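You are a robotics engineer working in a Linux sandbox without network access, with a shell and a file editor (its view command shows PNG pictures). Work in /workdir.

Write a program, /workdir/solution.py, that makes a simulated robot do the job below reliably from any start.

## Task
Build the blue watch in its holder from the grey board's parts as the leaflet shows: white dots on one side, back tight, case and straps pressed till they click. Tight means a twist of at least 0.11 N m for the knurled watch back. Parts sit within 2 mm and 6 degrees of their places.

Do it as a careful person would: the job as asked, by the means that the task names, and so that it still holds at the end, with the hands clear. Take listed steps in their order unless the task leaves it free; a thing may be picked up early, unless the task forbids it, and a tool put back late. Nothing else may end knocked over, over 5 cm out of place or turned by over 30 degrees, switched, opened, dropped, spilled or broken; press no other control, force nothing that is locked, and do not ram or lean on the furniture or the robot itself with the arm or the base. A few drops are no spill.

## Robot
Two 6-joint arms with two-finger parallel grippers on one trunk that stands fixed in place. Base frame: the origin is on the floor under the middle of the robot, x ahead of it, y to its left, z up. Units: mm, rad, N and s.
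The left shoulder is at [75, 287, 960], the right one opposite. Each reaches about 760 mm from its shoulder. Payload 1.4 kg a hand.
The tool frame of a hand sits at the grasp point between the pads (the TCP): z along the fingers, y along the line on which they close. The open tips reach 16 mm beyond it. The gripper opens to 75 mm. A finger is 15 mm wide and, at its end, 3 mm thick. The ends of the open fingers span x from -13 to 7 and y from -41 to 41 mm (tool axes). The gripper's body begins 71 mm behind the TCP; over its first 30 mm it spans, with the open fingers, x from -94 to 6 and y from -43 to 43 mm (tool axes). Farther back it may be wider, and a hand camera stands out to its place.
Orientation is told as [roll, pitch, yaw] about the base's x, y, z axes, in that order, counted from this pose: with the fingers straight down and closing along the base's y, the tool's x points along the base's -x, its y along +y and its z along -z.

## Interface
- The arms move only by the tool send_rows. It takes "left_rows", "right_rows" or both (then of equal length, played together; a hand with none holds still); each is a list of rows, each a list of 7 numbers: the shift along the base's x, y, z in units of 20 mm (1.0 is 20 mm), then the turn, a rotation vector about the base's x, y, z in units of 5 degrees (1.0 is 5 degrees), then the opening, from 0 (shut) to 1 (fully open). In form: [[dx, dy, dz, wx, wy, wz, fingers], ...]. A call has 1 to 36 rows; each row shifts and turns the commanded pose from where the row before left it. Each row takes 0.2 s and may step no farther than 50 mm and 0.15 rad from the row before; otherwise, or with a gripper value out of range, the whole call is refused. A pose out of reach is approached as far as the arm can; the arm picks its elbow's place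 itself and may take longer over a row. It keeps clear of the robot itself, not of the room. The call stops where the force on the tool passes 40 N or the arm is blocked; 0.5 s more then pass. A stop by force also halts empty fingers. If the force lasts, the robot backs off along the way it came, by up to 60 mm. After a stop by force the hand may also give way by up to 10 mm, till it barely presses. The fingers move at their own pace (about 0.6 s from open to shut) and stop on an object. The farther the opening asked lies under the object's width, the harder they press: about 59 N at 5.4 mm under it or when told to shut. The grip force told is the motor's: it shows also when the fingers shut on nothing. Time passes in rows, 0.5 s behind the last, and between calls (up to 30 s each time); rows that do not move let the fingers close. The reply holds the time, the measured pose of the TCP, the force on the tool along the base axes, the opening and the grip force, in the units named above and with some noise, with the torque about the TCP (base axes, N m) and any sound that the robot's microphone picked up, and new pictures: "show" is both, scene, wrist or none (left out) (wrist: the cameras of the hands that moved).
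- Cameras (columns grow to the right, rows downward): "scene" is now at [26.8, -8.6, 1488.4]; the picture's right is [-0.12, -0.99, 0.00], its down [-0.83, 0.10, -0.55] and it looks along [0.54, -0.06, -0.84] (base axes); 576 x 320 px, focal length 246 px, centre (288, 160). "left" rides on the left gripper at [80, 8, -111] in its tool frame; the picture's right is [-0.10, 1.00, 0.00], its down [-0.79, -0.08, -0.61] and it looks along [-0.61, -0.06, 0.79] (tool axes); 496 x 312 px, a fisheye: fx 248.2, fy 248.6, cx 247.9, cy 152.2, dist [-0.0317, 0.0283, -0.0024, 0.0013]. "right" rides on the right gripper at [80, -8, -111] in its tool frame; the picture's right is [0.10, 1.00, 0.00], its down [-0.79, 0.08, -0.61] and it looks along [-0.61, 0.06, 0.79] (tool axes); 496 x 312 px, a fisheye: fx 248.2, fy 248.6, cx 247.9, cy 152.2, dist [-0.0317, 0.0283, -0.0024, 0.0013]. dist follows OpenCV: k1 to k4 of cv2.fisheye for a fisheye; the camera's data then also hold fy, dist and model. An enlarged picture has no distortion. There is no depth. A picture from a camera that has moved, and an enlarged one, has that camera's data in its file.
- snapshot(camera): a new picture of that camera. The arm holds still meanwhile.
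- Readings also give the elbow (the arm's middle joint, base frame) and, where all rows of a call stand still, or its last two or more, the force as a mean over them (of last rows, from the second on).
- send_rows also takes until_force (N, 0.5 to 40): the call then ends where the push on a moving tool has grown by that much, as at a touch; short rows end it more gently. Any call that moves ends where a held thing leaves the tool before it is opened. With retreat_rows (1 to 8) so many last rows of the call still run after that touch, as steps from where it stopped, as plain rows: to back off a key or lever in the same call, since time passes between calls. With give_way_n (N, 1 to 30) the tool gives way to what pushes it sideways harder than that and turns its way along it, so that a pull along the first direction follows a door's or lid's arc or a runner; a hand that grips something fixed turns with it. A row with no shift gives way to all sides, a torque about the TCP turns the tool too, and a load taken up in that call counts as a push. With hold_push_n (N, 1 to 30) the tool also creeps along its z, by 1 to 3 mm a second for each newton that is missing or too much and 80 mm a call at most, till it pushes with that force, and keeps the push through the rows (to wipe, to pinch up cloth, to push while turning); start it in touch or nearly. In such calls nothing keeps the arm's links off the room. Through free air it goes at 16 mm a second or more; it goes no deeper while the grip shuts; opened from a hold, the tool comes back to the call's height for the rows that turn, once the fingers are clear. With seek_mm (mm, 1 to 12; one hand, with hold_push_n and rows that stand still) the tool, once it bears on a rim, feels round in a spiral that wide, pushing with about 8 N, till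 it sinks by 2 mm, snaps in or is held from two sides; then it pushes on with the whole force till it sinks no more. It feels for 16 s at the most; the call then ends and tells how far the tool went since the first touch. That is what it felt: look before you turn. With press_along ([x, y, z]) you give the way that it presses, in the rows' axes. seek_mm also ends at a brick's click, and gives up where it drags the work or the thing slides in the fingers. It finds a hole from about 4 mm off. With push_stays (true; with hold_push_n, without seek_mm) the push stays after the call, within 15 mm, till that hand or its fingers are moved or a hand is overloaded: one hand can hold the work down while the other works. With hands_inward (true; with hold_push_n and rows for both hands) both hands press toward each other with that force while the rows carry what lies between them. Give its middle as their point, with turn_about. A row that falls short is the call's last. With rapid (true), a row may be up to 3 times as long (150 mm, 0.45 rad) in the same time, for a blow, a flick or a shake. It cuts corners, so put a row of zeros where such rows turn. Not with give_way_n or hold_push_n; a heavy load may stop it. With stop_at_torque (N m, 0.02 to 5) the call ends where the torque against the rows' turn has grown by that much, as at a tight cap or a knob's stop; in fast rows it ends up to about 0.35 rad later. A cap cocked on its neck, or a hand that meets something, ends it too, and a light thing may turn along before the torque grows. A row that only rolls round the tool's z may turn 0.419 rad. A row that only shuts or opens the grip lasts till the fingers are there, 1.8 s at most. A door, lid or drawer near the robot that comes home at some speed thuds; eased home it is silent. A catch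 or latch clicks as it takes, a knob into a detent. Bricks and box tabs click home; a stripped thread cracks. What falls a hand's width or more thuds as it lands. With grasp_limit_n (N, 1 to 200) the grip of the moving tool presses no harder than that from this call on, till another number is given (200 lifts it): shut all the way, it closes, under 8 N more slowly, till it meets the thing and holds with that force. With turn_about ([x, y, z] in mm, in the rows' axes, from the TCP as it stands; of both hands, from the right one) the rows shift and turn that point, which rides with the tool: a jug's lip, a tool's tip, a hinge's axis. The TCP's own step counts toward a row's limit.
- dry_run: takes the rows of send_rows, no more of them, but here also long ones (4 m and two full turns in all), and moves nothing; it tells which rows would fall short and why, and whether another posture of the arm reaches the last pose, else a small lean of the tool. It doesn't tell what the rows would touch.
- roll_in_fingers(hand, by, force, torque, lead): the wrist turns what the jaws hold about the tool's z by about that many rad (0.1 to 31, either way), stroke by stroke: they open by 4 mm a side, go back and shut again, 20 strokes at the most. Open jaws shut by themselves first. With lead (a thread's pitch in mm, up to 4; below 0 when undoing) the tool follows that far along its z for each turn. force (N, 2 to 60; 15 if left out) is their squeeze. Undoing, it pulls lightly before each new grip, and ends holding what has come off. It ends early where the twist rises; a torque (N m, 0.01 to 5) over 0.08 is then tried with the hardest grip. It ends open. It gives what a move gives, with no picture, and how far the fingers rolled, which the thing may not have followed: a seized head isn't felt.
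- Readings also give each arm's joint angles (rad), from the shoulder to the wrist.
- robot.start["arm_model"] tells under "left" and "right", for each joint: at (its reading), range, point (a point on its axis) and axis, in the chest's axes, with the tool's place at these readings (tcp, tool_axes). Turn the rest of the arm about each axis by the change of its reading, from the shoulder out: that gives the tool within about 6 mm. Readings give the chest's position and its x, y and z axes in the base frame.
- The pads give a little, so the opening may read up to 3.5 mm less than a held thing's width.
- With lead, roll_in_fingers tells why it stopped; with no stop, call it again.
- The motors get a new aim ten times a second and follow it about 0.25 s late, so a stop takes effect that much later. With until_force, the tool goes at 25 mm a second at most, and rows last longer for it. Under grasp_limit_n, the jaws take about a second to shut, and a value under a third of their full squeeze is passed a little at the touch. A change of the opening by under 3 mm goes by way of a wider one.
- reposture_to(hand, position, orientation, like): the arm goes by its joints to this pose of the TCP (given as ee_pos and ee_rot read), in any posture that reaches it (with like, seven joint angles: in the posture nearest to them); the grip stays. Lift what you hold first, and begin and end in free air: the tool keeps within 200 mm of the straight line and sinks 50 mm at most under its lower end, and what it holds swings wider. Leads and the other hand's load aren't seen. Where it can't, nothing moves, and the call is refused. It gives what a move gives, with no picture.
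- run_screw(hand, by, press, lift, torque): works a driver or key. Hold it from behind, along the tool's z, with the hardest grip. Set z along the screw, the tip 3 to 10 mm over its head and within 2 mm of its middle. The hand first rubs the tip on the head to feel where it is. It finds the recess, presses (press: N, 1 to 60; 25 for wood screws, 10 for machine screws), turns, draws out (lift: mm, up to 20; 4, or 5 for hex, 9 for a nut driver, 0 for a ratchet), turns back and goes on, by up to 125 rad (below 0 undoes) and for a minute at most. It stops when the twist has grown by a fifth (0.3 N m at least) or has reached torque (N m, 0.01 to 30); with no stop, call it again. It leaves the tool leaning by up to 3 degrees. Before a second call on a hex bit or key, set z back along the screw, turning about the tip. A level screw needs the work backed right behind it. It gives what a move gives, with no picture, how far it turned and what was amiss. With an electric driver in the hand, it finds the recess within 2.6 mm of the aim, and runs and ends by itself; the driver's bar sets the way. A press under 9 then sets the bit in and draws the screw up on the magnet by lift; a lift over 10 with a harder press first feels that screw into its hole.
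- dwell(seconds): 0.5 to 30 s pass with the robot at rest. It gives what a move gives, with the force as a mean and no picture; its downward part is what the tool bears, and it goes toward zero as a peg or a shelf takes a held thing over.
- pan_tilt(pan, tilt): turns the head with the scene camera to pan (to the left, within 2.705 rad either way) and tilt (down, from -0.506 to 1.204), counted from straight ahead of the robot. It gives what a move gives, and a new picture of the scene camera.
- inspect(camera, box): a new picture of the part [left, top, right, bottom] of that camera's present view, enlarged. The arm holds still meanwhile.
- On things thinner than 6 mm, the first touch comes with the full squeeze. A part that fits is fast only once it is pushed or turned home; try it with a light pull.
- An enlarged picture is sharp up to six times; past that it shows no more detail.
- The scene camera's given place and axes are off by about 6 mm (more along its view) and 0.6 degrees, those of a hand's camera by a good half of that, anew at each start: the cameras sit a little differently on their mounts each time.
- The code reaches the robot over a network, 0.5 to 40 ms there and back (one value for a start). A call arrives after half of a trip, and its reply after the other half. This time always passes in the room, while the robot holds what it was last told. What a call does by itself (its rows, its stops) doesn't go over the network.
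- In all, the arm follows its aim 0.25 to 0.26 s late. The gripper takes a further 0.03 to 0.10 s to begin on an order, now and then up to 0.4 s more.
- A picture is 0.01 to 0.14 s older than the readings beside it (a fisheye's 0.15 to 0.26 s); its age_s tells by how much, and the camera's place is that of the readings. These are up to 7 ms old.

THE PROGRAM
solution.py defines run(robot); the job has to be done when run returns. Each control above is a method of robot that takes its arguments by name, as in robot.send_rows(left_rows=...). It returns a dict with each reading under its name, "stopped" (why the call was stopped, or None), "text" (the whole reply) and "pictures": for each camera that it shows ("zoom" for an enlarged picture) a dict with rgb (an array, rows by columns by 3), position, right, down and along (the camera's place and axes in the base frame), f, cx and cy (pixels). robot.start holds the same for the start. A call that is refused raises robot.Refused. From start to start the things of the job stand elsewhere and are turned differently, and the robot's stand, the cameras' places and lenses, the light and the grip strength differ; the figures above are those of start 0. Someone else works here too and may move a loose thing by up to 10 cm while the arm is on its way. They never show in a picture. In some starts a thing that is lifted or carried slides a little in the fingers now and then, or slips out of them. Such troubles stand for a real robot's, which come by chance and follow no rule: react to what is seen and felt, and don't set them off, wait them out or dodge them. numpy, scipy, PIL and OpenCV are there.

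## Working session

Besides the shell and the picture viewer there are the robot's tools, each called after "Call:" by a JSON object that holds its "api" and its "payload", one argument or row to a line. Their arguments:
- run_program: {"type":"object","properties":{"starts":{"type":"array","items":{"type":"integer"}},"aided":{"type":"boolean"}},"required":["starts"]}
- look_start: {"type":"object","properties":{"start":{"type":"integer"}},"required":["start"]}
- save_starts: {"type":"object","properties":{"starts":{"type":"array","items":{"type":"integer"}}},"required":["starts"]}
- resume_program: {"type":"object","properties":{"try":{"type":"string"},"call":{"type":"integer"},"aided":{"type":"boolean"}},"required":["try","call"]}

Start 0 reads:
t: 0.0
left_ee_pos: [260.4, 85.1, 999.8]
left_ee_rot: [0.003, -0.007, -0.003]
left_wrist_force: [-0.2, 0.8, -1.0]
left_ft_torque: [0.0, 0.04, -0.02]
left_width: 74.9
left_grasp_force: 0.0
left_joint angles: [0.724, 0.204, 0.0, 1.52, 1.414, 1.578, 0.721]
left_elbow: [117.2, 251.3, 1223.7]
right_ee_pos: [323.0, -226.4, 999.9]
right_ee_rot: [0.007, -0.002, 0.0]
right_wrist_force: [-0.4, 0.2, 0.5]
right_ft_torque: [-0.02, 0.0, -0.02]
right_width: 75.0
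right_grasp_force: 0.1
right_joint angles: [0.232, 0.166, 0.0, 1.567, 1.407, 1.564, 0.232]
right_elbow: [122.9, -285.4, 1221.1]
chest position: [-0.0, 0.0, 960.0]
chest axes: [[1.0, -0.0002, 0.0], [0.0002, 1.0, 0.0], [0.0, 0.0, 1.0]]
head pan, tilt: [-0.117, 0.993]
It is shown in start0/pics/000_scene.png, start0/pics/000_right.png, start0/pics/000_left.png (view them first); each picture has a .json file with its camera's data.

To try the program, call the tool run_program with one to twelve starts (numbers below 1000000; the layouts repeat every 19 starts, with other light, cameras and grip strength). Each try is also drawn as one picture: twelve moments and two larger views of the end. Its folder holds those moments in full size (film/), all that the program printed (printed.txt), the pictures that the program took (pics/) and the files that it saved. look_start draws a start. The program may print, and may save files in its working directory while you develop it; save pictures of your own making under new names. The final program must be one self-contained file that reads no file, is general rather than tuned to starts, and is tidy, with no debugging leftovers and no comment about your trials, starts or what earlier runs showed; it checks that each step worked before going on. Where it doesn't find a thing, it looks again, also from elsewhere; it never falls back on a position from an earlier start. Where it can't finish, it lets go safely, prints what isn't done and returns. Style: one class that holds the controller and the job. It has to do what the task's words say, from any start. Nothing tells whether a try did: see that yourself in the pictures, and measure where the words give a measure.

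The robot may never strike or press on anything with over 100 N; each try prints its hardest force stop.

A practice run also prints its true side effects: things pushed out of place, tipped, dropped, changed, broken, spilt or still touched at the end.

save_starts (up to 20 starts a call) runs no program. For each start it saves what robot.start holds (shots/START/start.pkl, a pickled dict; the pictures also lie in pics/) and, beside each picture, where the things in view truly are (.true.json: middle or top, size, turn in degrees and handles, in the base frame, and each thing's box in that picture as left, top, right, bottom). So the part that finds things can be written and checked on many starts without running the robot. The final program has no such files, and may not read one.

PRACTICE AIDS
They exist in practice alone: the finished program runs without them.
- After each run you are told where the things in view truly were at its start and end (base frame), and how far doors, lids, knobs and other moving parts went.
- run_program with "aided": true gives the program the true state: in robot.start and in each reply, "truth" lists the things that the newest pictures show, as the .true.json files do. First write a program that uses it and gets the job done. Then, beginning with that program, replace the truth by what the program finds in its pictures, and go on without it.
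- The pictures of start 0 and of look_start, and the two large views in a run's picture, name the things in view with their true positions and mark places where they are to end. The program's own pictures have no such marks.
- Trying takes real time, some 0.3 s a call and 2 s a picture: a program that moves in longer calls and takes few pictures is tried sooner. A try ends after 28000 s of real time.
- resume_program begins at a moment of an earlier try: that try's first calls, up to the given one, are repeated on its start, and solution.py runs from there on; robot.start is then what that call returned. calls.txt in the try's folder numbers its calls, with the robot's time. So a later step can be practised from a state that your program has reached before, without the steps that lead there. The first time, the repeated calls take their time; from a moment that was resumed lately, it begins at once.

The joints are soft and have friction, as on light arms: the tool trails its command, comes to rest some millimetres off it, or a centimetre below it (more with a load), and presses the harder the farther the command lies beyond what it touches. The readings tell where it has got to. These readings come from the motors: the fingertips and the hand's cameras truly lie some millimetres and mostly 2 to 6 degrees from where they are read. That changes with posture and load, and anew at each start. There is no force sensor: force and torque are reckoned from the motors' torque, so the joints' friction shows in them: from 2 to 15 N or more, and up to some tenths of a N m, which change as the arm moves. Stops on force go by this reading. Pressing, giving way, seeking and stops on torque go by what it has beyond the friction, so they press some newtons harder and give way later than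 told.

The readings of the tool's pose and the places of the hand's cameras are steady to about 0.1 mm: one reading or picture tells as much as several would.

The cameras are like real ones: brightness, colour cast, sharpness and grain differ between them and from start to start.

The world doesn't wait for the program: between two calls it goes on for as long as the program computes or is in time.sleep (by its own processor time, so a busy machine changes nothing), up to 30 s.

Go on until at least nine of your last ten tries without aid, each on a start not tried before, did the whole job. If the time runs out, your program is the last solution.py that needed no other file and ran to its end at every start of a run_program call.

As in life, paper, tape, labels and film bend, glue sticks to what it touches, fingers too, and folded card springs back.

```bash
cd /workdir; ls -laR . | head -50; cat start0/pics/*.json; nproc; free -g; python3 -c "import cv2, scipy, numpy; print(cv2.__version__, scipy.__version__, numpy.__version__)"
```

```text
.:
total 16
drwxr-xr-x  4 agent agent 4096 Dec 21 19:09 .
drwxr-xr-x 22 root  root  4096 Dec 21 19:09 ..
drwxr-xr-x  2 agent agent 4096 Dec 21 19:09 pics
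drwxr-xr-x  3 agent agent 4096 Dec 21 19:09 start0

./pics:
total 8
drwxr-xr-x 2 agent agent 4096 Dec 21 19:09 .
drwxr-xr-x 4 agent agent 4096 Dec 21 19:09 ..

./start0:
total 12
drwxr-xr-x 3 agent agent 4096 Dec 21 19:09 .
drwxr-xr-x 4 agent agent 4096 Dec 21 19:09 ..
drwxr-xr-x 2 agent agent 4096 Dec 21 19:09 pics

./start0/pics:
total 724
drwxr-xr-x 2 agent agent   4096 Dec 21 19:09 .
drwxr-xr-x 3 agent agent   4096 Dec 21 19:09 ..
-rw-r--r-- 1 agent agent    271 Jan  1  1970 000_left.json
-rw-r--r-- 1 agent agent 197425 Jan  1  1970 000_left.png
-rw-r--r-- 1 agent agent    271 Jan  1  1970 000_right.json
-rw-r--r-- 1 agent agent 233855 Jan  1  1970 000_right.png
-rw-r--r-- 1 agent agent    195 Jan  1  1970 000_scene.json
-rw-r--r-- 1 agent agent 280644 Jan  1  1970 000_scene.png
{"position": [180.3, 93.1, 1107.4], "right": [0.1011, 0.9949, 0.0029], "down": [0.7826, -0.0813, 0.6172], "along": [0.6143, -0.06, -0.7868], "f": 248.2, "cx": 247.9, "cy": 152.2, "fy": 248.6, "dist": [-0.0317, 0.0283, -0.0024, 0.0013], "model": "fisheye", "age_s": 0.195}{"position": [243.0, -234.1, 1110.0], "right": [-0.098, 0.9952, 0.0058], "down": [0.7864, 0.0739, 0.6133], "along": [0.61, 0.0647, -0.7897], "f": 248.2, "cx": 247.9, "cy": 152.2, "fy": 248.6, "dist": [-0.0317, 0.0283, -0.0024, 0.0013], "model": "fisheye", "age_s": 0.182}{"position": [26.8, -8.6, 1488.4], "right": [-0.1166, -0.9932, 0.0], "down": [-0.8319, 0.0977, -0.5463], "along": [0.5426, -0.0637, -0.8376], "f": 246.2, "cx": 288.0, "cy": 160.0, "age_s": 0.083}2
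               total        used        free      shared  buff/cache   available
Mem:               3           0           3           0           0           3
Swap:              0           0           0
4.12.0 1.16.1 2.3.5
```

View /workdir/start0/pics/000_scene.png

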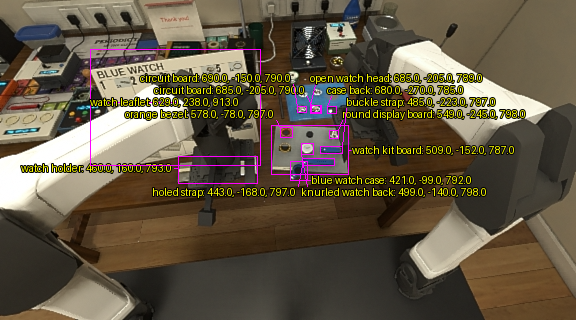

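View /workdir/start0/pics/000_right.png

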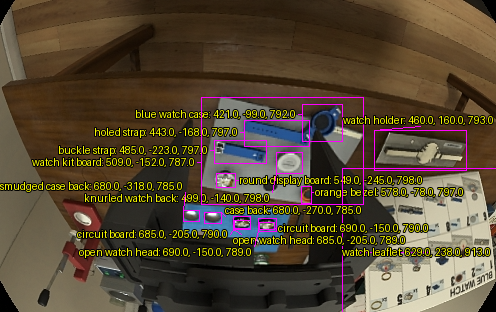

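View /workdir/start0/pics/000_left.png

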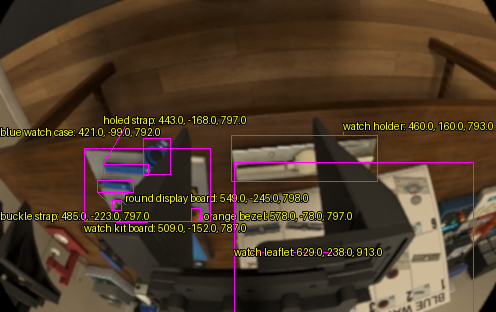

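Call:
{"api": "save_starts", "payload": {
  "starts": [0,1,2,3,4,5,6,7,8,9,10,11,12,13,14,15,16,17,18]
}}

```text
shots/0: start.pkl, pics/000_scene.true.json, pics/000_right.true.json, pics/000_left.true.json
shots/1: start.pkl, pics/000_scene.true.json, pics/000_right.true.json, pics/000_left.true.json
shots/2: start.pkl, pics/000_scene.true.json, pics/000_right.true.json, pics/000_left.true.json
shots/3: start.pkl, pics/000_scene.true.json, pics/000_right.true.json, pics/000_left.true.json
shots/4: start.pkl, pics/000_scene.true.json, pics/000_right.true.json, pics/000_left.true.json
shots/5: start.pkl, pics/000_scene.true.json, pics/000_right.true.json, pics/000_left.true.json
shots/6: start.pkl, pics/000_scene.true.json, pics/000_right.true.json, pics/000_left.true.json
shots/7: start.pkl, pics/000_scene.true.json, pics/000_right.true.json, pics/000_left.true.json
shots/8: start.pkl, pics/000_scene.true.json, pics/000_right.true.json, pics/000_left.true.json
shots/9: start.pkl, pics/000_scene.true.json, pics/000_right.true.json, pics/000_left.true.json
shots/10: start.pkl, pics/000_scene.true.json, pics/000_right.true.json, pics/000_left.true.json
shots/11: start.pkl, pics/000_scene.true.json, pics/000_right.true.json, pics/000_left.true.json
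shots/12: start.pkl, pics/000_scene.true.json, pics/000_right.true.json, pics/000_left.true.json
shots/13: start.pkl, pics/000_scene.true.json, pics/000_right.true.json, pics/000_left.true.json
shots/14: start.pkl, pics/000_scene.true.json, pics/000_right.true.json, pics/000_left.true.json
shots/15: start.pkl, pics/000_scene.true.json, pics/000_right.true.json, pics/000_left.true.json
shots/16: start.pkl, pics/000_scene.true.json, pics/000_right.true.json, pics/000_left.true.json
shots/17: start.pkl, pics/000_scene.true.json, pics/000_right.true.json, pics/000_left.true.json
shots/18: start.pkl, pics/000_scene.true.json, pics/000_right.true.json, pics/000_left.true.json
```

```bash
cd /workdir; ls -R shots/0; cat shots/0/pics/000_scene.true.json; echo; cat shots/0/pics/000_right.true.json; python3 -c "
import pickle
d=pickle.load(open('shots/0/start.pkl','rb'))
for k,v in d.items():
    if k=='pictures':
        for c,p in v.items(): print(c,{kk:(vv if kk!='rgb' else vv.shape) for kk,vv in p.items()})
    else: print(k,':',v)
"
```

```text
shots/0:
pics
start.pkl

shots/0/pics:
000_left.json
000_left.png
000_left.true.json
000_right.json
000_right.png
000_right.true.json
000_scene.json
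000_scene.png
000_scene.true.json
{"time_s": 0.0, "things": [{"name": "orange bezel", "centre": [578.0, -78.0, 797.0], "size": [42.0, 42.0, 6.0], "yaw": -100.0, "tilt": 0, "foot_top_z": [794.0, 800.0], "box": [280, 127, 292, 137]}, {"name": "round display board", "centre": [549.0, -245.0, 798.0], "size": [35.0, 35.0, 8.0], "yaw": -100.0, "tilt": 0, "foot_top_z": [794.0, 802.0], "box": [329, 130, 338, 138]}, {"name": "blue watch case", "centre": [421.0, -99.0, 792.0], "size": [71.0, 40.0, 12.0], "yaw": 133.0, "tilt": 18, "foot_top_z": [774.0, 811.0], "box": [290, 161, 307, 180]}, {"name": "knurled watch back", "centre": [499.0, -140.0, 798.0], "size": [42.0, 42.0, 7.0], "yaw": -100.0, "tilt": 0, "foot_top_z": [794.0, 801.0], "box": [301, 143, 313, 154]}, {"name": "buckle strap", "centre": [485.0, -223.0, 797.0], "size": [81.0, 22.0, 4.0], "yaw": -100.0, "tilt": 0, "foot_top_z": [794.0, 799.0], "box": [320, 146, 342, 153]}, {"name": "holed strap", "centre": [443.0, -168.0, 797.0], "size": [106.0, 20.0, 4.0], "yaw": 80.0, "tilt": 0, "foot_top_z": [794.0, 799.0], "box": [302, 158, 334, 165]}, {"name": "watch kit board", "centre": [509.0, -152.0, 787.0], "size": [250.0, 190.0, 14.0], "yaw": -100.0, "tilt": 0, "foot_top_z": [780.0, 794.0], "box": [271, 125, 348, 174]}, {"name": "watch holder", "centre": [460.0, 160.0, 793.0], "size": [250.0, 70.0, 24.0], "yaw": -90.0, "tilt": 0, "foot_top_z": [780.0, 805.0], "box": [178, 156, 257, 183]}, {"name": "watch leaflet", "centre": [629.0, 238.0, 913.0], "size": [420.0, 193.0, 265.0], "yaw": -84.0, "tilt": 0, "foot_top_z": [780.0, 1046.0], "box": [90, 49, 260, 165]}, {"name": "case back", "centre": [680.0, -270.0, 785.0], "size": [38.0, 38.0, 3.0], "yaw": -90.0, "tilt": 0, "foot_top_z": [783.0, 786.0], "box": [327, 106, 336, 113]}, {"name":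 "circuit board", "centre": [685.0, -205.0, 790.0], "size": [35.0, 35.0, 8.0], "yaw": -55.0, "tilt": 0, "foot_top_z": [786.0, 794.0], "box": [311, 105, 320, 112]}, {"name": "open watch head", "centre": [685.0, -205.0, 789.0], "size": [39.0, 39.0, 11.0], "yaw": -90.0, "tilt": 0, "foot_top_z": [783.0, 794.0], "box": [310, 105, 321, 113]}, {"name": "smudged case back", "centre": [680.0, -318.0, 785.0], "size": [38.0, 38.0, 3.0], "yaw": -90.0, "tilt": 0, "foot_top_z": [783.0, 786.0]}, {"name": "circuit board", "centre": [690.0, -150.0, 790.0], "size": [35.0, 35.0, 8.0], "yaw": -90.0, "tilt": 0, "foot_top_z": [786.0, 794.0], "box": [297, 106, 306, 112]}, {"name": "open watch head", "centre": [690.0, -150.0, 789.0], "size": [39.0, 39.0, 11.0], "yaw": -90.0, "tilt": 0, "foot_top_z": [783.0, 794.0]}]}
{"time_s": 0.0, "things": [{"name": "orange bezel", "centre": [578.0, -78.0, 797.0], "size": [42.0, 42.0, 6.0], "yaw": -100.0, "tilt": 0, "foot_top_z": [794.0, 800.0], "box": [301, 186, 311, 203]}, {"name": "round display board", "centre": [549.0, -245.0, 798.0], "size": [35.0, 35.0, 8.0], "yaw": -100.0, "tilt": 0, "foot_top_z": [794.0, 802.0], "box": [216, 173, 235, 187]}, {"name": "blue watch case", "centre": [421.0, -99.0, 792.0], "size": [71.0, 40.0, 12.0], "yaw": 133.0, "tilt": 18, "foot_top_z": [774.0, 811.0], "box": [302, 104, 342, 141]}, {"name": "knurled watch back", "centre": [499.0, -140.0, 798.0], "size": [42.0, 42.0, 7.0], "yaw": -100.0, "tilt": 0, "foot_top_z": [794.0, 801.0], "box": [276, 152, 302, 173]}, {"name": "buckle strap", "centre": [485.0, -223.0, 797.0], "size": [81.0, 22.0, 4.0], "yaw": -100.0, "tilt": 0, "foot_top_z": [794.0, 799.0], "box": [214, 140, 266, 163]}, {"name": "holed strap", "centre": [443.0, -168.0, 797.0], "size": [106.0, 20.0, 4.0], "yaw": 80.0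, "tilt": 0, "foot_top_z": [794.0, 799.0], "box": [244, 120, 309, 146]}, {"name": "watch kit board", "centre": [509.0, -152.0, 787.0], "size": [250.0, 190.0, 14.0], "yaw": -100.0, "tilt": 0, "foot_top_z": [780.0, 794.0], "box": [201, 97, 363, 204]}, {"name": "watch holder", "centre": [460.0, 160.0, 793.0], "size": [250.0, 70.0, 24.0], "yaw": -90.0, "tilt": 0, "foot_top_z": [780.0, 805.0], "box": [374, 130, 466, 170]}, {"name": "watch leaflet", "centre": [629.0, 238.0, 913.0], "size": [420.0, 193.0, 265.0], "yaw": -84.0, "tilt": 0, "foot_top_z": [780.0, 1046.0], "box": [342, 168, 512, 333]}, {"name": "case back", "centre": [680.0, -270.0, 785.0], "size": [38.0, 38.0, 3.0], "yaw": -90.0, "tilt": 0, "foot_top_z": [783.0, 786.0], "box": [204, 212, 221, 223]}, {"name": "circuit board", "centre": [685.0, -205.0, 790.0], "size": [35.0, 35.0, 8.0], "yaw": -55.0, "tilt": 0, "foot_top_z": [786.0, 794.0], "box": [234, 220, 250, 228]}, {"name": "open watch head", "centre": [685.0, -205.0, 789.0], "size": [39.0, 39.0, 11.0], "yaw": -90.0, "tilt": 0, "foot_top_z": [783.0, 794.0], "box": [233, 216, 250, 229]}, {"name": "smudged case back", "centre": [680.0, -318.0, 785.0], "size": [38.0, 38.0, 3.0], "yaw": -90.0, "tilt": 0, "foot_top_z": [783.0, 786.0], "box": [183, 210, 199, 221]}, {"name": "circuit board", "centre": [690.0, -150.0, 790.0], "size": [35.0, 35.0, 8.0], "yaw": -90.0, "tilt": 0, "foot_top_z": [786.0, 794.0], "box": [259, 222, 274, 229]}, {"name": "open watch head", "centre": [690.0, -150.0, 789.0], "size": [39.0, 39.0, 11.0], "yaw": -90.0, "tilt": 0, "foot_top_z": [783.0, 794.0], "box": [258, 218, 276, 231]}]}stopped : None
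text : t: 0.0
left_ee_pos: [260.4, 85.1, 999.8]
left_ee_rot: [0.003, -0.007, -0.003]
left_wrist_force: [-0.2, 0.8, -1.0]
left_ft_torque: [0.0, 0.04, -0.02]
left_width: 74.9
left_grasp_force: 0.0
left_joint angles: [0.724, 0.204, 0.0, 1.52, 1.414, 1.578, 0.721]
left_elbow: [117.2, 251.3, 1223.7]
right_ee_pos: [323.0, -226.4, 999.9]
right_ee_rot: [0.007, -0.002, 0.0]
right_wrist_force: [-0.4, 0.2, 0.5]
right_ft_torque: [-0.02, 0.0, -0.02]
right_width: 75.0
right_grasp_force: 0.1
right_joint angles: [0.232, 0.166, 0.0, 1.567, 1.407, 1.564, 0.232]
right_elbow: [122.9, -285.4, 1221.1]
chest position: [-0.0, 0.0, 960.0]
chest axes: [[1.0, -0.0002, 0.0], [0.0002, 1.0, 0.0], [0.0, 0.0, 1.0]]
head pan, tilt: [-0.117, 0.993]
t : 0.0
left_ee_pos : [260.4, 85.1, 999.8]
left_ee_rot : [0.003, -0.007, -0.003]
left_wrist_force : [-0.2, 0.8, -1.0]
left_ft_torque : [0.0, 0.04, -0.02]
left_width : 74.9
left_grasp_force : 0.0
left_joint angles : [0.724, 0.204, 0.0, 1.52, 1.414, 1.578, 0.721]
left_elbow : [117.2, 251.3, 1223.7]
right_ee_pos : [323.0, -226.4, 999.9]
right_ee_rot : [0.007, -0.002, 0.0]
right_wrist_force : [-0.4, 0.2, 0.5]
right_ft_torque : [-0.02, 0.0, -0.02]
right_width : 75.0
right_grasp_force : 0.1
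right_joint angles : [0.232, 0.166, 0.0, 1.567, 1.407, 1.564, 0.232]
right_elbow : [122.9, -285.4, 1221.1]
chest position : [-0.0, 0.0, 960.0]
chest axes : [[1.0, -0.0002, 0.0], [0.0002, 1.0, 0.0], [0.0, 0.0, 1.0]]
head pan, tilt : [-0.117, 0.993]
scene {'position': array([  26.8,   -8.6, 1488.4]), 'right': array([-0.1166, -0.9932,  0.    ]), 'down': array([-0.8319,  0.0977, -0.5463]), 'along': array([ 0.5426, -0.0637, -0.8376]), 'f': 246.2, 'cx': 288.0, 'cy': 160.0, 'age_s': 0.083, 'rgb': (320, 576, 3)}
right {'position': array([ 243. , -234.1, 1110. ]), 'right': array([-0.098 ,  0.9952,  0.0058]), 'down': array([0.7864, 0.0739, 0.6133]), 'along': array([ 0.61  ,  0.0647, -0.7897]), 'f': 248.2, 'cx': 247.9, 'cy': 152.2, 'fy': 248.6, 'dist': array([-0.0317,  0.0283, -0.0024,  0.0013]), 'model': 'fisheye', 'age_s': 0.182, 'rgb': (312, 496, 3)}
left {'position': array([ 180.3,   93.1, 1107.4]), 'right': array([0.1011, 0.9949, 0.0029]), 'down': array([ 0.7826, -0.0813,  0.6172]), 'along': array([ 0.6143, -0.06  , -0.7868]), 'f': 248.2, 'cx': 247.9, 'cy': 152.2, 'fy': 248.6, 'dist': array([-0.0317,  0.0283, -0.0024,  0.0013]), 'model': 'fisheye', 'age_s': 0.195, 'rgb': (312, 496, 3)}
arm_model : {'left': {'at': [0.72466, 0.2042, 0.0, 1.52088, 1.41354, 1.5776, 0.72117], 'range': [[-2.58309, 3.01942], [-1.53589, 2.05949], [0.0, 0.0], [0.03491, 3.05433], [-1.53589, 1.53589], [0.03491, 3.10669], [-2.05949, 2.05949]], 'point': [[60.0, 300.0, -40.9], [75.0, 286.7, 0.0], [75.0, 286.7, 0.0], [115.0, 251.2, 258.5], [303.2, 84.7, 280.2], [332.9, 58.3, 206.3], [303.6, 84.6, 170.9]], 'axis': [[0.0, 0.0, -1.0], [0.6629, 0.7487, 0.0], [0.0, 0.0, 0.0], [0.6629, 0.7487, 0.0], [0.6629, 0.7487, 0.0], [0.7487, -0.6629, 0.003], [-0.0067, -0.003, 1.0]], 'slides': [False, False, False, False, False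, False, False], 'tcp': [260.5, 85.2, 39.6], 'tool_axes': [[-1.0, 0.0035, -0.0067], [0.0035, 1.0, 0.0031], [0.0067, 0.003, -1.0]]}, 'right': {'at': [0.23248, 0.16581, 0.0, 1.56678, 1.40621, 1.56469, 0.23195], 'range': [[-2.58309, 3.01942], [-1.53589, 2.05949], [0.0, 0.0], [0.03491, 3.05433], [-1.53589, 1.53589], [0.03491, 3.10669], [-2.05949, 2.05949]], 'point': [[60.0, -300.0, -40.9], [79.5, -295.4, 0.0], [79.5, -295.4, 0.0], [121.9, -285.3, 260.4], [366.6, -227.4, 280.1], [405.2, -218.3, 206.2], [366.8, -227.1, 170.8]], 'axis': [[0.0, 0.0, 1.0], [-0.2304, 0.9731, 0.0], [0.0, 0.0, 0.0], [-0.2304, 0.9731, 0.0], [-0.2304, 0.9731, 0.0], [-0.9731, -0.2304, -0.0027], [0.0012, 0.0066, -1.0]], 'slides': [False, False, False, False, False, False, False], 'tcp': [323.0, -226.3, 39.8], 'tool_axes': [[-1.0, -0.0005, -0.0012], [-0.0005, 1.0, 0.0066], [0.0012, 0.0066, -1.0]]}}
```

```bash
cd /workdir; python3 -c "
import pickle,json,numpy as np
for s in range(19):
    d=pickle.load(open(f'shots/{s}/start.pkl','rb'))
    th={}
    for c in ['scene','right','left']:
        for t in json.load(open(f'shots/{s}/pics/000_{c}.true.json'))['things']:
            th[t['name']]=t
    print('START',s,d['left_ee_pos'],d['right_ee_pos'],d['chest position'],d['chest axes'][0],d['head pan, tilt'])
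    for n in ['watch kit board','watch holder','watch leaflet','blue watch case','round display board','knurled watch back','buckle strap','holed strap']:
        t=th.get(n)
        if t: print('   ',n,t['centre'],t['yaw'],t['tilt'],t['size'])
    print('    others',[ (n,t['centre']) for n,t in th.items() if 'bezel' in n], [n for n in th if n not in ['watch kit board','watch holder','watch leaflet','blue watch case','round display board','knurled watch back','buckle strap','holed strap','case back','circuit board','open watch head','smudged case back']])
"
```

```text
START 0 [260.4, 85.1, 999.8] [323.0, -226.4, 999.9] [-0.0, 0.0, 960.0] [1.0, -0.0002, 0.0] [-0.117, 0.993]
    watch kit board [509.0, -152.0, 787.0] -100.0 0 [250.0, 190.0, 14.0]
    watch holder [460.0, 160.0, 793.0] -90.0 0 [250.0, 70.0, 24.0]
    watch leaflet [629.0, 238.0, 913.0] -84.0 0 [420.0, 193.0, 265.0]
    blue watch case [421.0, -99.0, 792.0] 133.0 18 [71.0, 40.0, 12.0]
    round display board [549.0, -245.0, 798.0] -100.0 0 [35.0, 35.0, 8.0]
    knurled watch back [499.0, -140.0, 798.0] -100.0 0 [42.0, 42.0, 7.0]
    buckle strap [485.0, -223.0, 797.0] -100.0 0 [81.0, 22.0, 4.0]
    holed strap [443.0, -168.0, 797.0] 80.0 0 [106.0, 20.0, 4.0]
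    others [('orange bezel', [578.0, -78.0, 797.0])] ['orange bezel']
START 1 [247.0, 110.9, 1030.4] [250.4, -479.9, 997.9] [-0.0, 0.0, 959.8] [1.0, -0.0002, 0.0] [-0.117, 1.021]
    watch kit board [457.0, -121.0, 787.0] -89.0 0 [250.0, 190.0, 14.0]
    watch holder [410.0, 160.0, 793.0] -90.0 0 [250.0, 70.0, 24.0]
    watch leaflet [592.0, 276.0, 913.0] -96.0 0 [420.0, 193.0, 265.0]
    blue watch case [405.0, -383.0, 786.0] -21.0 0 [71.0, 40.0, 12.0]
    round display board [514.0, -204.0, 798.0] -89.0 0 [35.0, 35.0, 8.0]
    knurled watch back [445.0, -111.0, 798.0] -89.0 0 [42.0, 42.0, 7.0]
    buckle strap [447.0, -195.0, 797.0] -89.0 0 [81.0, 22.0, 4.0]
    holed strap [396.0, -149.0, 797.0] 91.0 0 [106.0, 20.0, 4.0]
    others [('orange bezel', [510.0, -34.0, 797.0])] ['orange bezel', 'yellow retaining ring']
START 2 [267.2, 61.3, 1000.3] [247.5, -479.5, 1002.9] [0.0, 0.0, 959.8] [1.0, -0.0002, 0.0] [-0.34, 1.009]
    watch kit board [455.0, -125.0, 787.0] -90.0 0 [250.0, 190.0, 14.0]
    watch holder [410.0, 160.0, 793.0] -90.0 0 [250.0, 70.0, 24.0]
    watch leaflet [596.0, 244.0, 913.0] -87.0 0 [420.0, 193.0, 265.0]
    blue watch case [477.0, -375.0, 786.0] -160.0 0 [71.0, 40.0, 12.0]
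    round display board [510.0, -210.0, 798.0] -90.0 0 [35.0, 35.0, 8.0]
    knurled watch back [443.0, -115.0, 798.0] -90.0 0 [42.0, 42.0, 7.0]
    buckle strap [443.0, -199.0, 797.0] -90.0 0 [81.0, 22.0, 4.0]
    holed strap [393.0, -152.0, 797.0] 90.0 0 [106.0, 20.0, 4.0]
    others [('orange bezel', [510.0, -40.0, 797.0])] ['orange bezel', 'yellow retaining ring']
START 3 [259.8, 80.0, 999.8] [232.5, -494.0, 997.7] [-0.1, -0.1, 960.0] [1.0, -0.0002, 0.0] [-0.058, 0.981]
    watch kit board [501.0, -183.0, 787.0] -95.0 0 [250.0, 190.0, 14.0]
    watch holder [460.0, 160.0, 793.0] -90.0 0 [250.0, 70.0, 24.0]
    blue watch case [458.0, -87.0, 795.0] 5.0 10 [71.0, 40.0, 12.0]
    round display board [549.0, -272.0, 798.0] -95.0 0 [35.0, 35.0, 8.0]
    knurled watch back [490.0, -172.0, 798.0] -95.0 0 [42.0, 42.0, 7.0]
    buckle strap [483.0, -256.0, 797.0] -95.0 0 [81.0, 22.0, 4.0]
    holed strap [437.0, -205.0, 797.0] 85.0 0 [106.0, 20.0, 4.0]
    others [('orange bezel', [563.0, -102.0, 797.0])] ['orange bezel', 'yellow retaining ring']
START 4 [255.6, 88.9, 1025.6] [330.2, -214.8, 999.6] [-0.0, 0.1, 960.0] [1.0, -0.0002, 0.0] [-0.038, 1.044]
    watch kit board [454.0, -135.0, 787.0] -80.0 0 [250.0, 190.0, 14.0]
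    watch holder [410.0, 210.0, 793.0] -90.0 0 [250.0, 70.0, 24.0]
    blue watch case [362.0, -53.0, 792.0] 144.0 0 [71.0, 40.0, 12.0]
    round display board [522.0, -210.0, 798.0] -80.0 0 [35.0, 35.0, 8.0]
    knurled watch back [440.0, -127.0, 798.0] -80.0 0 [42.0, 42.0, 7.0]
    buckle strap [454.0, -211.0, 797.0] -80.0 0 [81.0, 22.0, 4.0]
    holed strap [397.0, -172.0, 797.0] 100.0 0 [106.0, 20.0, 4.0]
    others [('orange bezel', [494.0, -42.0, 797.0])] ['orange bezel', 'yellow retaining ring', 'soldering mat']
START 5 [273.5, 10.6, 1001.2] [212.8, -511.5, 998.7] [0.1, -0.1, 960.0] [1.0, -0.0002, 0.0] [-0.363, 0.929]
    watch kit board [501.0, -233.0, 787.0] -90.0 0 [250.0, 190.0, 14.0]
    watch holder [460.0, 110.0, 793.0] -90.0 0 [250.0, 70.0, 24.0]
    watch leaflet [671.0, 178.0, 913.0] -95.0 0 [420.0, 193.0, 265.0]
    blue watch case [414.0, -341.0, 792.0] 103.0 0 [71.0, 40.0, 12.0]
    round display board [556.0, -319.0, 798.0] -90.0 0 [35.0, 35.0, 8.0]
    knurled watch back [489.0, -223.0, 798.0] -90.0 0 [42.0, 42.0, 7.0]
    buckle strap [489.0, -307.0, 797.0] -90.0 0 [81.0, 22.0, 4.0]
    holed strap [439.0, -260.0, 797.0] 90.0 0 [106.0, 20.0, 4.0]
    others [('orange bezel', [557.0, -149.0, 797.0])] ['orange bezel', 'yellow retaining ring']
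START 6 [268.0, 57.1, 1000.1] [209.0, -516.1, 998.7] [-0.0, 0.1, 960.2] [1.0, -0.0002, 0.0] [-0.412, 0.913]
    watch kit board [474.0, -222.0, 787.0] -90.0 0 [250.0, 190.0, 14.0]
    watch holder [410.0, 60.0, 793.0] -90.0 0 [250.0, 70.0, 24.0]
    watch leaflet [623.0, 175.0, 913.0] -88.0 0 [420.0, 193.0, 265.0]
    blue watch case [463.0, -427.0, 786.0] 135.0 0 [71.0, 40.0, 12.0]
    round display board [529.0, -306.0, 798.0] -90.0 0 [35.0, 35.0, 8.0]
    knurled watch back [462.0, -212.0, 798.0] -90.0 0 [42.0, 42.0, 7.0]
    buckle strap [462.0, -296.0, 797.0] -90.0 0 [81.0, 22.0, 4.0]
    holed strap [412.0, -249.0, 797.0] 90.0 0 [106.0, 20.0, 4.0]
    others [('orange bezel', [528.0, -136.0, 797.0])] ['orange bezel', 'yellow retaining ring']
START 7 [264.5, 70.5, 999.9] [230.2, -499.8, 998.9] [0.2, -0.1, 959.9] [1.0, -0.0002, 0.0] [-0.222, 0.962]
    watch kit board [499.0, -180.0, 787.0] -91.0 0 [250.0, 190.0, 14.0]
    watch holder [460.0, 110.0, 793.0] -90.0 0 [250.0, 70.0, 24.0]
    watch leaflet [641.0, 193.0, 913.0] -87.0 0 [420.0, 193.0, 265.0]
    blue watch case [570.0, -437.0, 786.0] 37.0 0 [71.0, 40.0, 12.0]
    round display board [553.0, -266.0, 798.0] -91.0 0 [35.0, 35.0, 8.0]
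    knurled watch back [488.0, -170.0, 798.0] -91.0 0 [42.0, 42.0, 7.0]
    buckle strap [486.0, -254.0, 797.0] -91.0 0 [81.0, 22.0, 4.0]
    holed strap [437.0, -206.0, 797.0] 89.0 0 [106.0, 20.0, 4.0]
    others [('orange bezel', [556.0, -96.0, 797.0])] ['orange bezel', 'yellow retaining ring']
START 8 [297.1, 148.9, 1000.0] [268.7, -452.7, 996.9] [-0.0, -0.1, 960.0] [1.0, 0.0, 0.0] [-0.093, 0.96]
    watch kit board [496.0, -64.0, 787.0] -90.0 0 [250.0, 190.0, 14.0]
    watch holder [460.0, 210.0, 793.0] -90.0 0 [250.0, 70.0, 24.0]
    watch leaflet [646.0, 341.0, 913.0] -80.0 0 [420.0, 193.0, 265.0]
    blue watch case [545.0, -248.0, 786.0] 56.0 0 [71.0, 40.0, 12.0]
    round display board [552.0, -149.0, 798.0] -90.0 0 [35.0, 35.0, 8.0]
    knurled watch back [484.0, -54.0, 798.0] -90.0 0 [42.0, 42.0, 7.0]
    buckle strap [485.0, -138.0, 797.0] -90.0 0 [81.0, 22.0, 4.0]
    holed strap [435.0, -91.0, 797.0] 90.0 0 [106.0, 20.0, 4.0]
    others [('orange bezel', [551.0, 21.0, 797.0])] ['orange bezel', 'yellow retaining ring']
START 9 [270.1, 29.1, 1001.3] [324.7, -277.3, 999.6] [0.0, -0.1, 960.0] [1.0, -0.0002, 0.0] [-0.154, 0.998]
    watch kit board [517.0, -215.0, 787.0] -85.0 0 [250.0, 190.0, 14.0]
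    watch holder [460.0, 110.0, 793.0] -90.0 0 [250.0, 70.0, 24.0]
    watch leaflet [643.0, 165.0, 913.0] -80.0 0 [420.0, 193.0, 265.0]
    blue watch case [421.0, -284.0, 791.0] 58.0 15 [71.0, 40.0, 12.0]
    round display board [579.0, -295.0, 798.0] -85.0 0 [35.0, 35.0, 8.0]
    knurled watch back [505.0, -206.0, 798.0] -85.0 0 [42.0, 42.0, 7.0]
    buckle strap [511.0, -290.0, 797.0] -85.0 0 [81.0, 22.0, 4.0]
    holed strap [458.0, -247.0, 797.0] 95.0 0 [106.0, 20.0, 4.0]
    others [('orange bezel', [565.0, -126.0, 797.0])] ['orange bezel']
START 10 [269.6, 27.2, 1001.5] [330.4, -309.2, 999.7] [0.0, -0.2, 959.9] [1.0, -0.0002, 0.0] [-0.195, 1.025]
    watch kit board [459.0, -234.0, 787.0] -89.0 0 [250.0, 190.0, 14.0]
    watch holder [410.0, 110.0, 793.0] -90.0 0 [250.0, 70.0, 24.0]
    watch leaflet [582.0, 220.0, 913.0] -94.0 0 [420.0, 193.0, 265.0]
    blue watch case [356.0, -219.0, 791.0] -62.0 14 [71.0, 40.0, 12.0]
    round display board [516.0, -318.0, 798.0] -89.0 0 [35.0, 35.0, 8.0]
    knurled watch back [447.0, -224.0, 798.0] -89.0 0 [42.0, 42.0, 7.0]
    buckle strap [449.0, -309.0, 797.0] -89.0 0 [81.0, 22.0, 4.0]
    holed strap [398.0, -263.0, 797.0] 91.0 0 [106.0, 20.0, 4.0]
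    others [('orange bezel', [512.0, -148.0, 797.0])] ['orange bezel', 'yellow retaining ring']
START 11 [262.5, 77.6, 1000.0] [247.9, -479.9, 998.3] [-0.1, 0.0, 960.1] [1.0, -0.0002, 0.0] [-0.19, 0.963]
    watch kit board [504.0, -131.0, 787.0] -87.0 0 [250.0, 190.0, 14.0]
    watch holder [460.0, 160.0, 793.0] -90.0 0 [250.0, 70.0, 24.0]
    blue watch case [425.0, -365.0, 786.0] -121.0 0 [71.0, 40.0, 12.0]
    round display board [563.0, -214.0, 798.0] -87.0 0 [35.0, 35.0, 8.0]
    knurled watch back [492.0, -122.0, 798.0] -87.0 0 [42.0, 42.0, 7.0]
    buckle strap [495.0, -206.0, 797.0] -87.0 0 [81.0, 22.0, 4.0]
    holed strap [443.0, -161.0, 797.0] 93.0 0 [106.0, 20.0, 4.0]
    others [('orange bezel', [555.0, -44.0, 797.0])] ['orange bezel', 'yellow retaining ring']
START 12 [273.4, 11.5, 1000.6] [192.6, -525.5, 1019.8] [0.2, -0.1, 960.0] [1.0, 0.0, 0.0] [0.016, 0.817]
    watch kit board [507.0, -270.0, 787.0] -88.0 0 [250.0, 190.0, 14.0]
    watch holder [460.0, 10.0, 793.0] -90.0 0 [250.0, 70.0, 24.0]
    watch leaflet [659.0, 137.0, 913.0] -98.0 0 [420.0, 193.0, 265.0]
    blue watch case [602.0, -545.0, 786.0] -176.0 0 [71.0, 40.0, 12.0]
    round display board [566.0, -352.0, 798.0] -88.0 0 [35.0, 35.0, 8.0]
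    knurled watch back [495.0, -260.0, 798.0] -88.0 0 [42.0, 42.0, 7.0]
    buckle strap [498.0, -344.0, 797.0] -88.0 0 [81.0, 22.0, 4.0]
    holed strap [446.0, -299.0, 797.0] 92.0 0 [106.0, 20.0, 4.0]
    others [('orange bezel', [559.0, -183.0, 797.0])] ['orange bezel']
START 13 [262.0, 73.5, 1000.6] [239.4, -489.0, 999.2] [-0.0, 0.2, 960.1] [1.0, -0.0002, 0.0] [-0.01, 0.935]
    watch kit board [490.0, -160.0, 787.0] -94.0 0 [250.0, 190.0, 14.0]
    watch holder [460.0, 160.0, 793.0] -90.0 0 [250.0, 70.0, 24.0]
    watch leaflet [648.0, 257.0, 913.0] -100.0 0 [420.0, 193.0, 265.0]
    blue watch case [402.0, -269.0, 792.0] 48.0 0 [71.0, 40.0, 12.0]
    round display board [539.0, -248.0, 798.0] -94.0 0 [35.0, 35.0, 8.0]
    knurled watch back [479.0, -149.0, 798.0] -94.0 0 [42.0, 42.0, 7.0]
    buckle strap [472.0, -233.0, 797.0] -94.0 0 [81.0, 22.0, 4.0]
    holed strap [426.0, -182.0, 797.0] 86.0 0 [106.0, 20.0, 4.0]
    others [('orange bezel', [551.0, -79.0, 797.0])] ['orange bezel', 'yellow retaining ring']
START 14 [307.6, 126.3, 999.8] [266.7, -455.3, 1024.8] [0.0, 0.0, 960.2] [1.0, -0.0002, 0.0] [0.086, 0.984]
    watch kit board [455.0, -75.0, 787.0] -90.0 0 [250.0, 190.0, 14.0]
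    watch holder [410.0, 210.0, 793.0] -90.0 0 [250.0, 70.0, 24.0]
    watch leaflet [594.0, 310.0, 913.0] -91.0 0 [420.0, 193.0, 265.0]
    blue watch case [341.0, -116.0, 787.0] 99.0 3 [71.0, 40.0, 12.0]
    round display board [510.0, -160.0, 798.0] -90.0 0 [35.0, 35.0, 8.0]
    knurled watch back [443.0, -65.0, 798.0] -90.0 0 [42.0, 42.0, 7.0]
    buckle strap [443.0, -149.0, 797.0] -90.0 0 [81.0, 22.0, 4.0]
    holed strap [393.0, -102.0, 797.0] 90.0 0 [106.0, 20.0, 4.0]
    others [('orange bezel', [510.0, 10.0, 797.0])] ['orange bezel', 'yellow retaining ring']
START 15 [271.9, 35.6, 1000.5] [204.1, -516.7, 999.2] [0.0, 0.1, 960.1] [1.0, -0.0002, 0.0] [-0.351, 0.963]
    watch kit board [459.0, -224.0, 787.0] -84.0 0 [250.0, 190.0, 14.0]
    watch holder [410.0, 60.0, 793.0] -90.0 0 [250.0, 70.0, 24.0]
    watch leaflet [633.0, 162.0, 913.0] -92.0 0 [420.0, 193.0, 265.0]
    blue watch case [507.0, -505.0, 786.0] 148.0 0 [71.0, 40.0, 12.0]
    round display board [523.0, -303.0, 798.0] -84.0 0 [35.0, 35.0, 8.0]
    knurled watch back [446.0, -216.0, 798.0] -84.0 0 [42.0, 42.0, 7.0]
    buckle strap [455.0, -299.0, 797.0] -84.0 0 [81.0, 22.0, 4.0]
    holed strap [400.0, -258.0, 797.0] 96.0 0 [106.0, 20.0, 4.0]
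    others [('orange bezel', [505.0, -134.0, 797.0])] ['orange bezel', 'yellow retaining ring']
START 16 [305.1, 300.2, 999.5] [159.1, -537.6, 999.3] [-0.1, 0.1, 960.1] [1.0, 0.0, 0.0] [-0.845, 0.934]
    watch kit board [465.0, -412.0, 787.0] -94.0 0 [250.0, 190.0, 14.0]
    watch holder [410.0, 10.0, 793.0] -90.0 0 [250.0, 70.0, 24.0]
    watch leaflet [608.0, 95.0, 913.0] -87.0 0 [420.0, 193.0, 265.0]
    blue watch case [369.0, -351.0, 791.0] 54.0 17 [71.0, 40.0, 12.0]
    round display board [514.0, -501.0, 798.0] -94.0 0 [35.0, 35.0, 8.0]
    knurled watch back [453.0, -401.0, 798.0] -94.0 0 [42.0, 42.0, 7.0]
    buckle strap [448.0, -486.0, 797.0] -94.0 0 [81.0, 22.0, 4.0]
    holed strap [401.0, -435.0, 797.0] 86.0 0 [106.0, 20.0, 4.0]
    others [('orange bezel', [525.0, -331.0, 797.0])] ['orange bezel', 'yellow retaining ring', 'test jig power switch']
START 17 [294.0, 155.9, 1030.5] [309.3, -122.9, 1000.1] [-0.2, -0.0, 960.0] [1.0, -0.0002, 0.0] [0.168, 1.075]
    watch kit board [449.0, -79.0, 787.0] -91.0 0 [250.0, 190.0, 14.0]
    watch holder [410.0, 210.0, 793.0] -90.0 0 [250.0, 70.0, 24.0]
    watch leaflet [620.0, 333.0, 913.0] -96.0 0 [420.0, 193.0, 265.0]
    blue watch case [354.0, -10.0, 792.0] -22.0 17 [71.0, 40.0, 12.0]
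    round display board [504.0, -164.0, 798.0] -91.0 0 [35.0, 35.0, 8.0]
    knurled watch back [438.0, -68.0, 798.0] -91.0 0 [42.0, 42.0, 7.0]
    buckle strap [437.0, -153.0, 797.0] -91.0 0 [81.0, 22.0, 4.0]
    holed strap [387.0, -105.0, 797.0] 89.0 0 [106.0, 20.0, 4.0]
    others [('orange bezel', [505.0, 6.0, 797.0])] ['orange bezel', 'yellow retaining ring']
START 18 [308.4, 125.0, 1000.5] [263.4, -465.4, 997.0] [0.1, 0.1, 960.1] [1.0, -0.0002, 0.0] [0.182, 0.911]
    watch kit board [468.0, -93.0, 787.0] -95.0 0 [250.0, 190.0, 14.0]
    watch holder [410.0, 210.0, 793.0] -90.0 0 [250.0, 70.0, 24.0]
    watch leaflet [605.0, 321.0, 913.0] -92.0 0 [420.0, 193.0, 265.0]
    blue watch case [368.0, -112.0, 791.0] -132.0 18 [71.0, 40.0, 12.0]
    round display board [515.0, -183.0, 798.0] -95.0 0 [35.0, 35.0, 8.0]
    knurled watch back [457.0, -82.0, 798.0] -95.0 0 [42.0, 42.0, 7.0]
    buckle strap [450.0, -166.0, 797.0] -95.0 0 [81.0, 22.0, 4.0]
    holed strap [404.0, -114.0, 797.0] 85.0 0 [106.0, 20.0, 4.0]
    others [('orange bezel', [531.0, -13.0, 797.0])] ['orange bezel', 'yellow retaining ring', 'press ram']
```

```bash
cd /workdir; mkdir -p tmp; python3 -c "
import pickle,json,numpy as np,cv2
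for c in ['scene','right','left']:
  ims=[]
  for s in range(19):
    d=pickle.load(open(f'shots/{s}/start.pkl','rb'))
    im=d['pictures'][c]['rgb'][:,:,::-1].copy()
    cv2.putText(im,str(s),(5,25),0,0.9,(0,255,255),2)
    ims.append(im)
  ims.append(ims[0]*0)
  for k in range(2):
    sub=ims[k*9:(k+1)*9]
    cv2.imwrite(f'tmp/all_{c}_{k}.png',np.vstack([np.hstack(sub[i*3:i*3+3]) for i in range(3)]))
"
```

```text
(no output)
```

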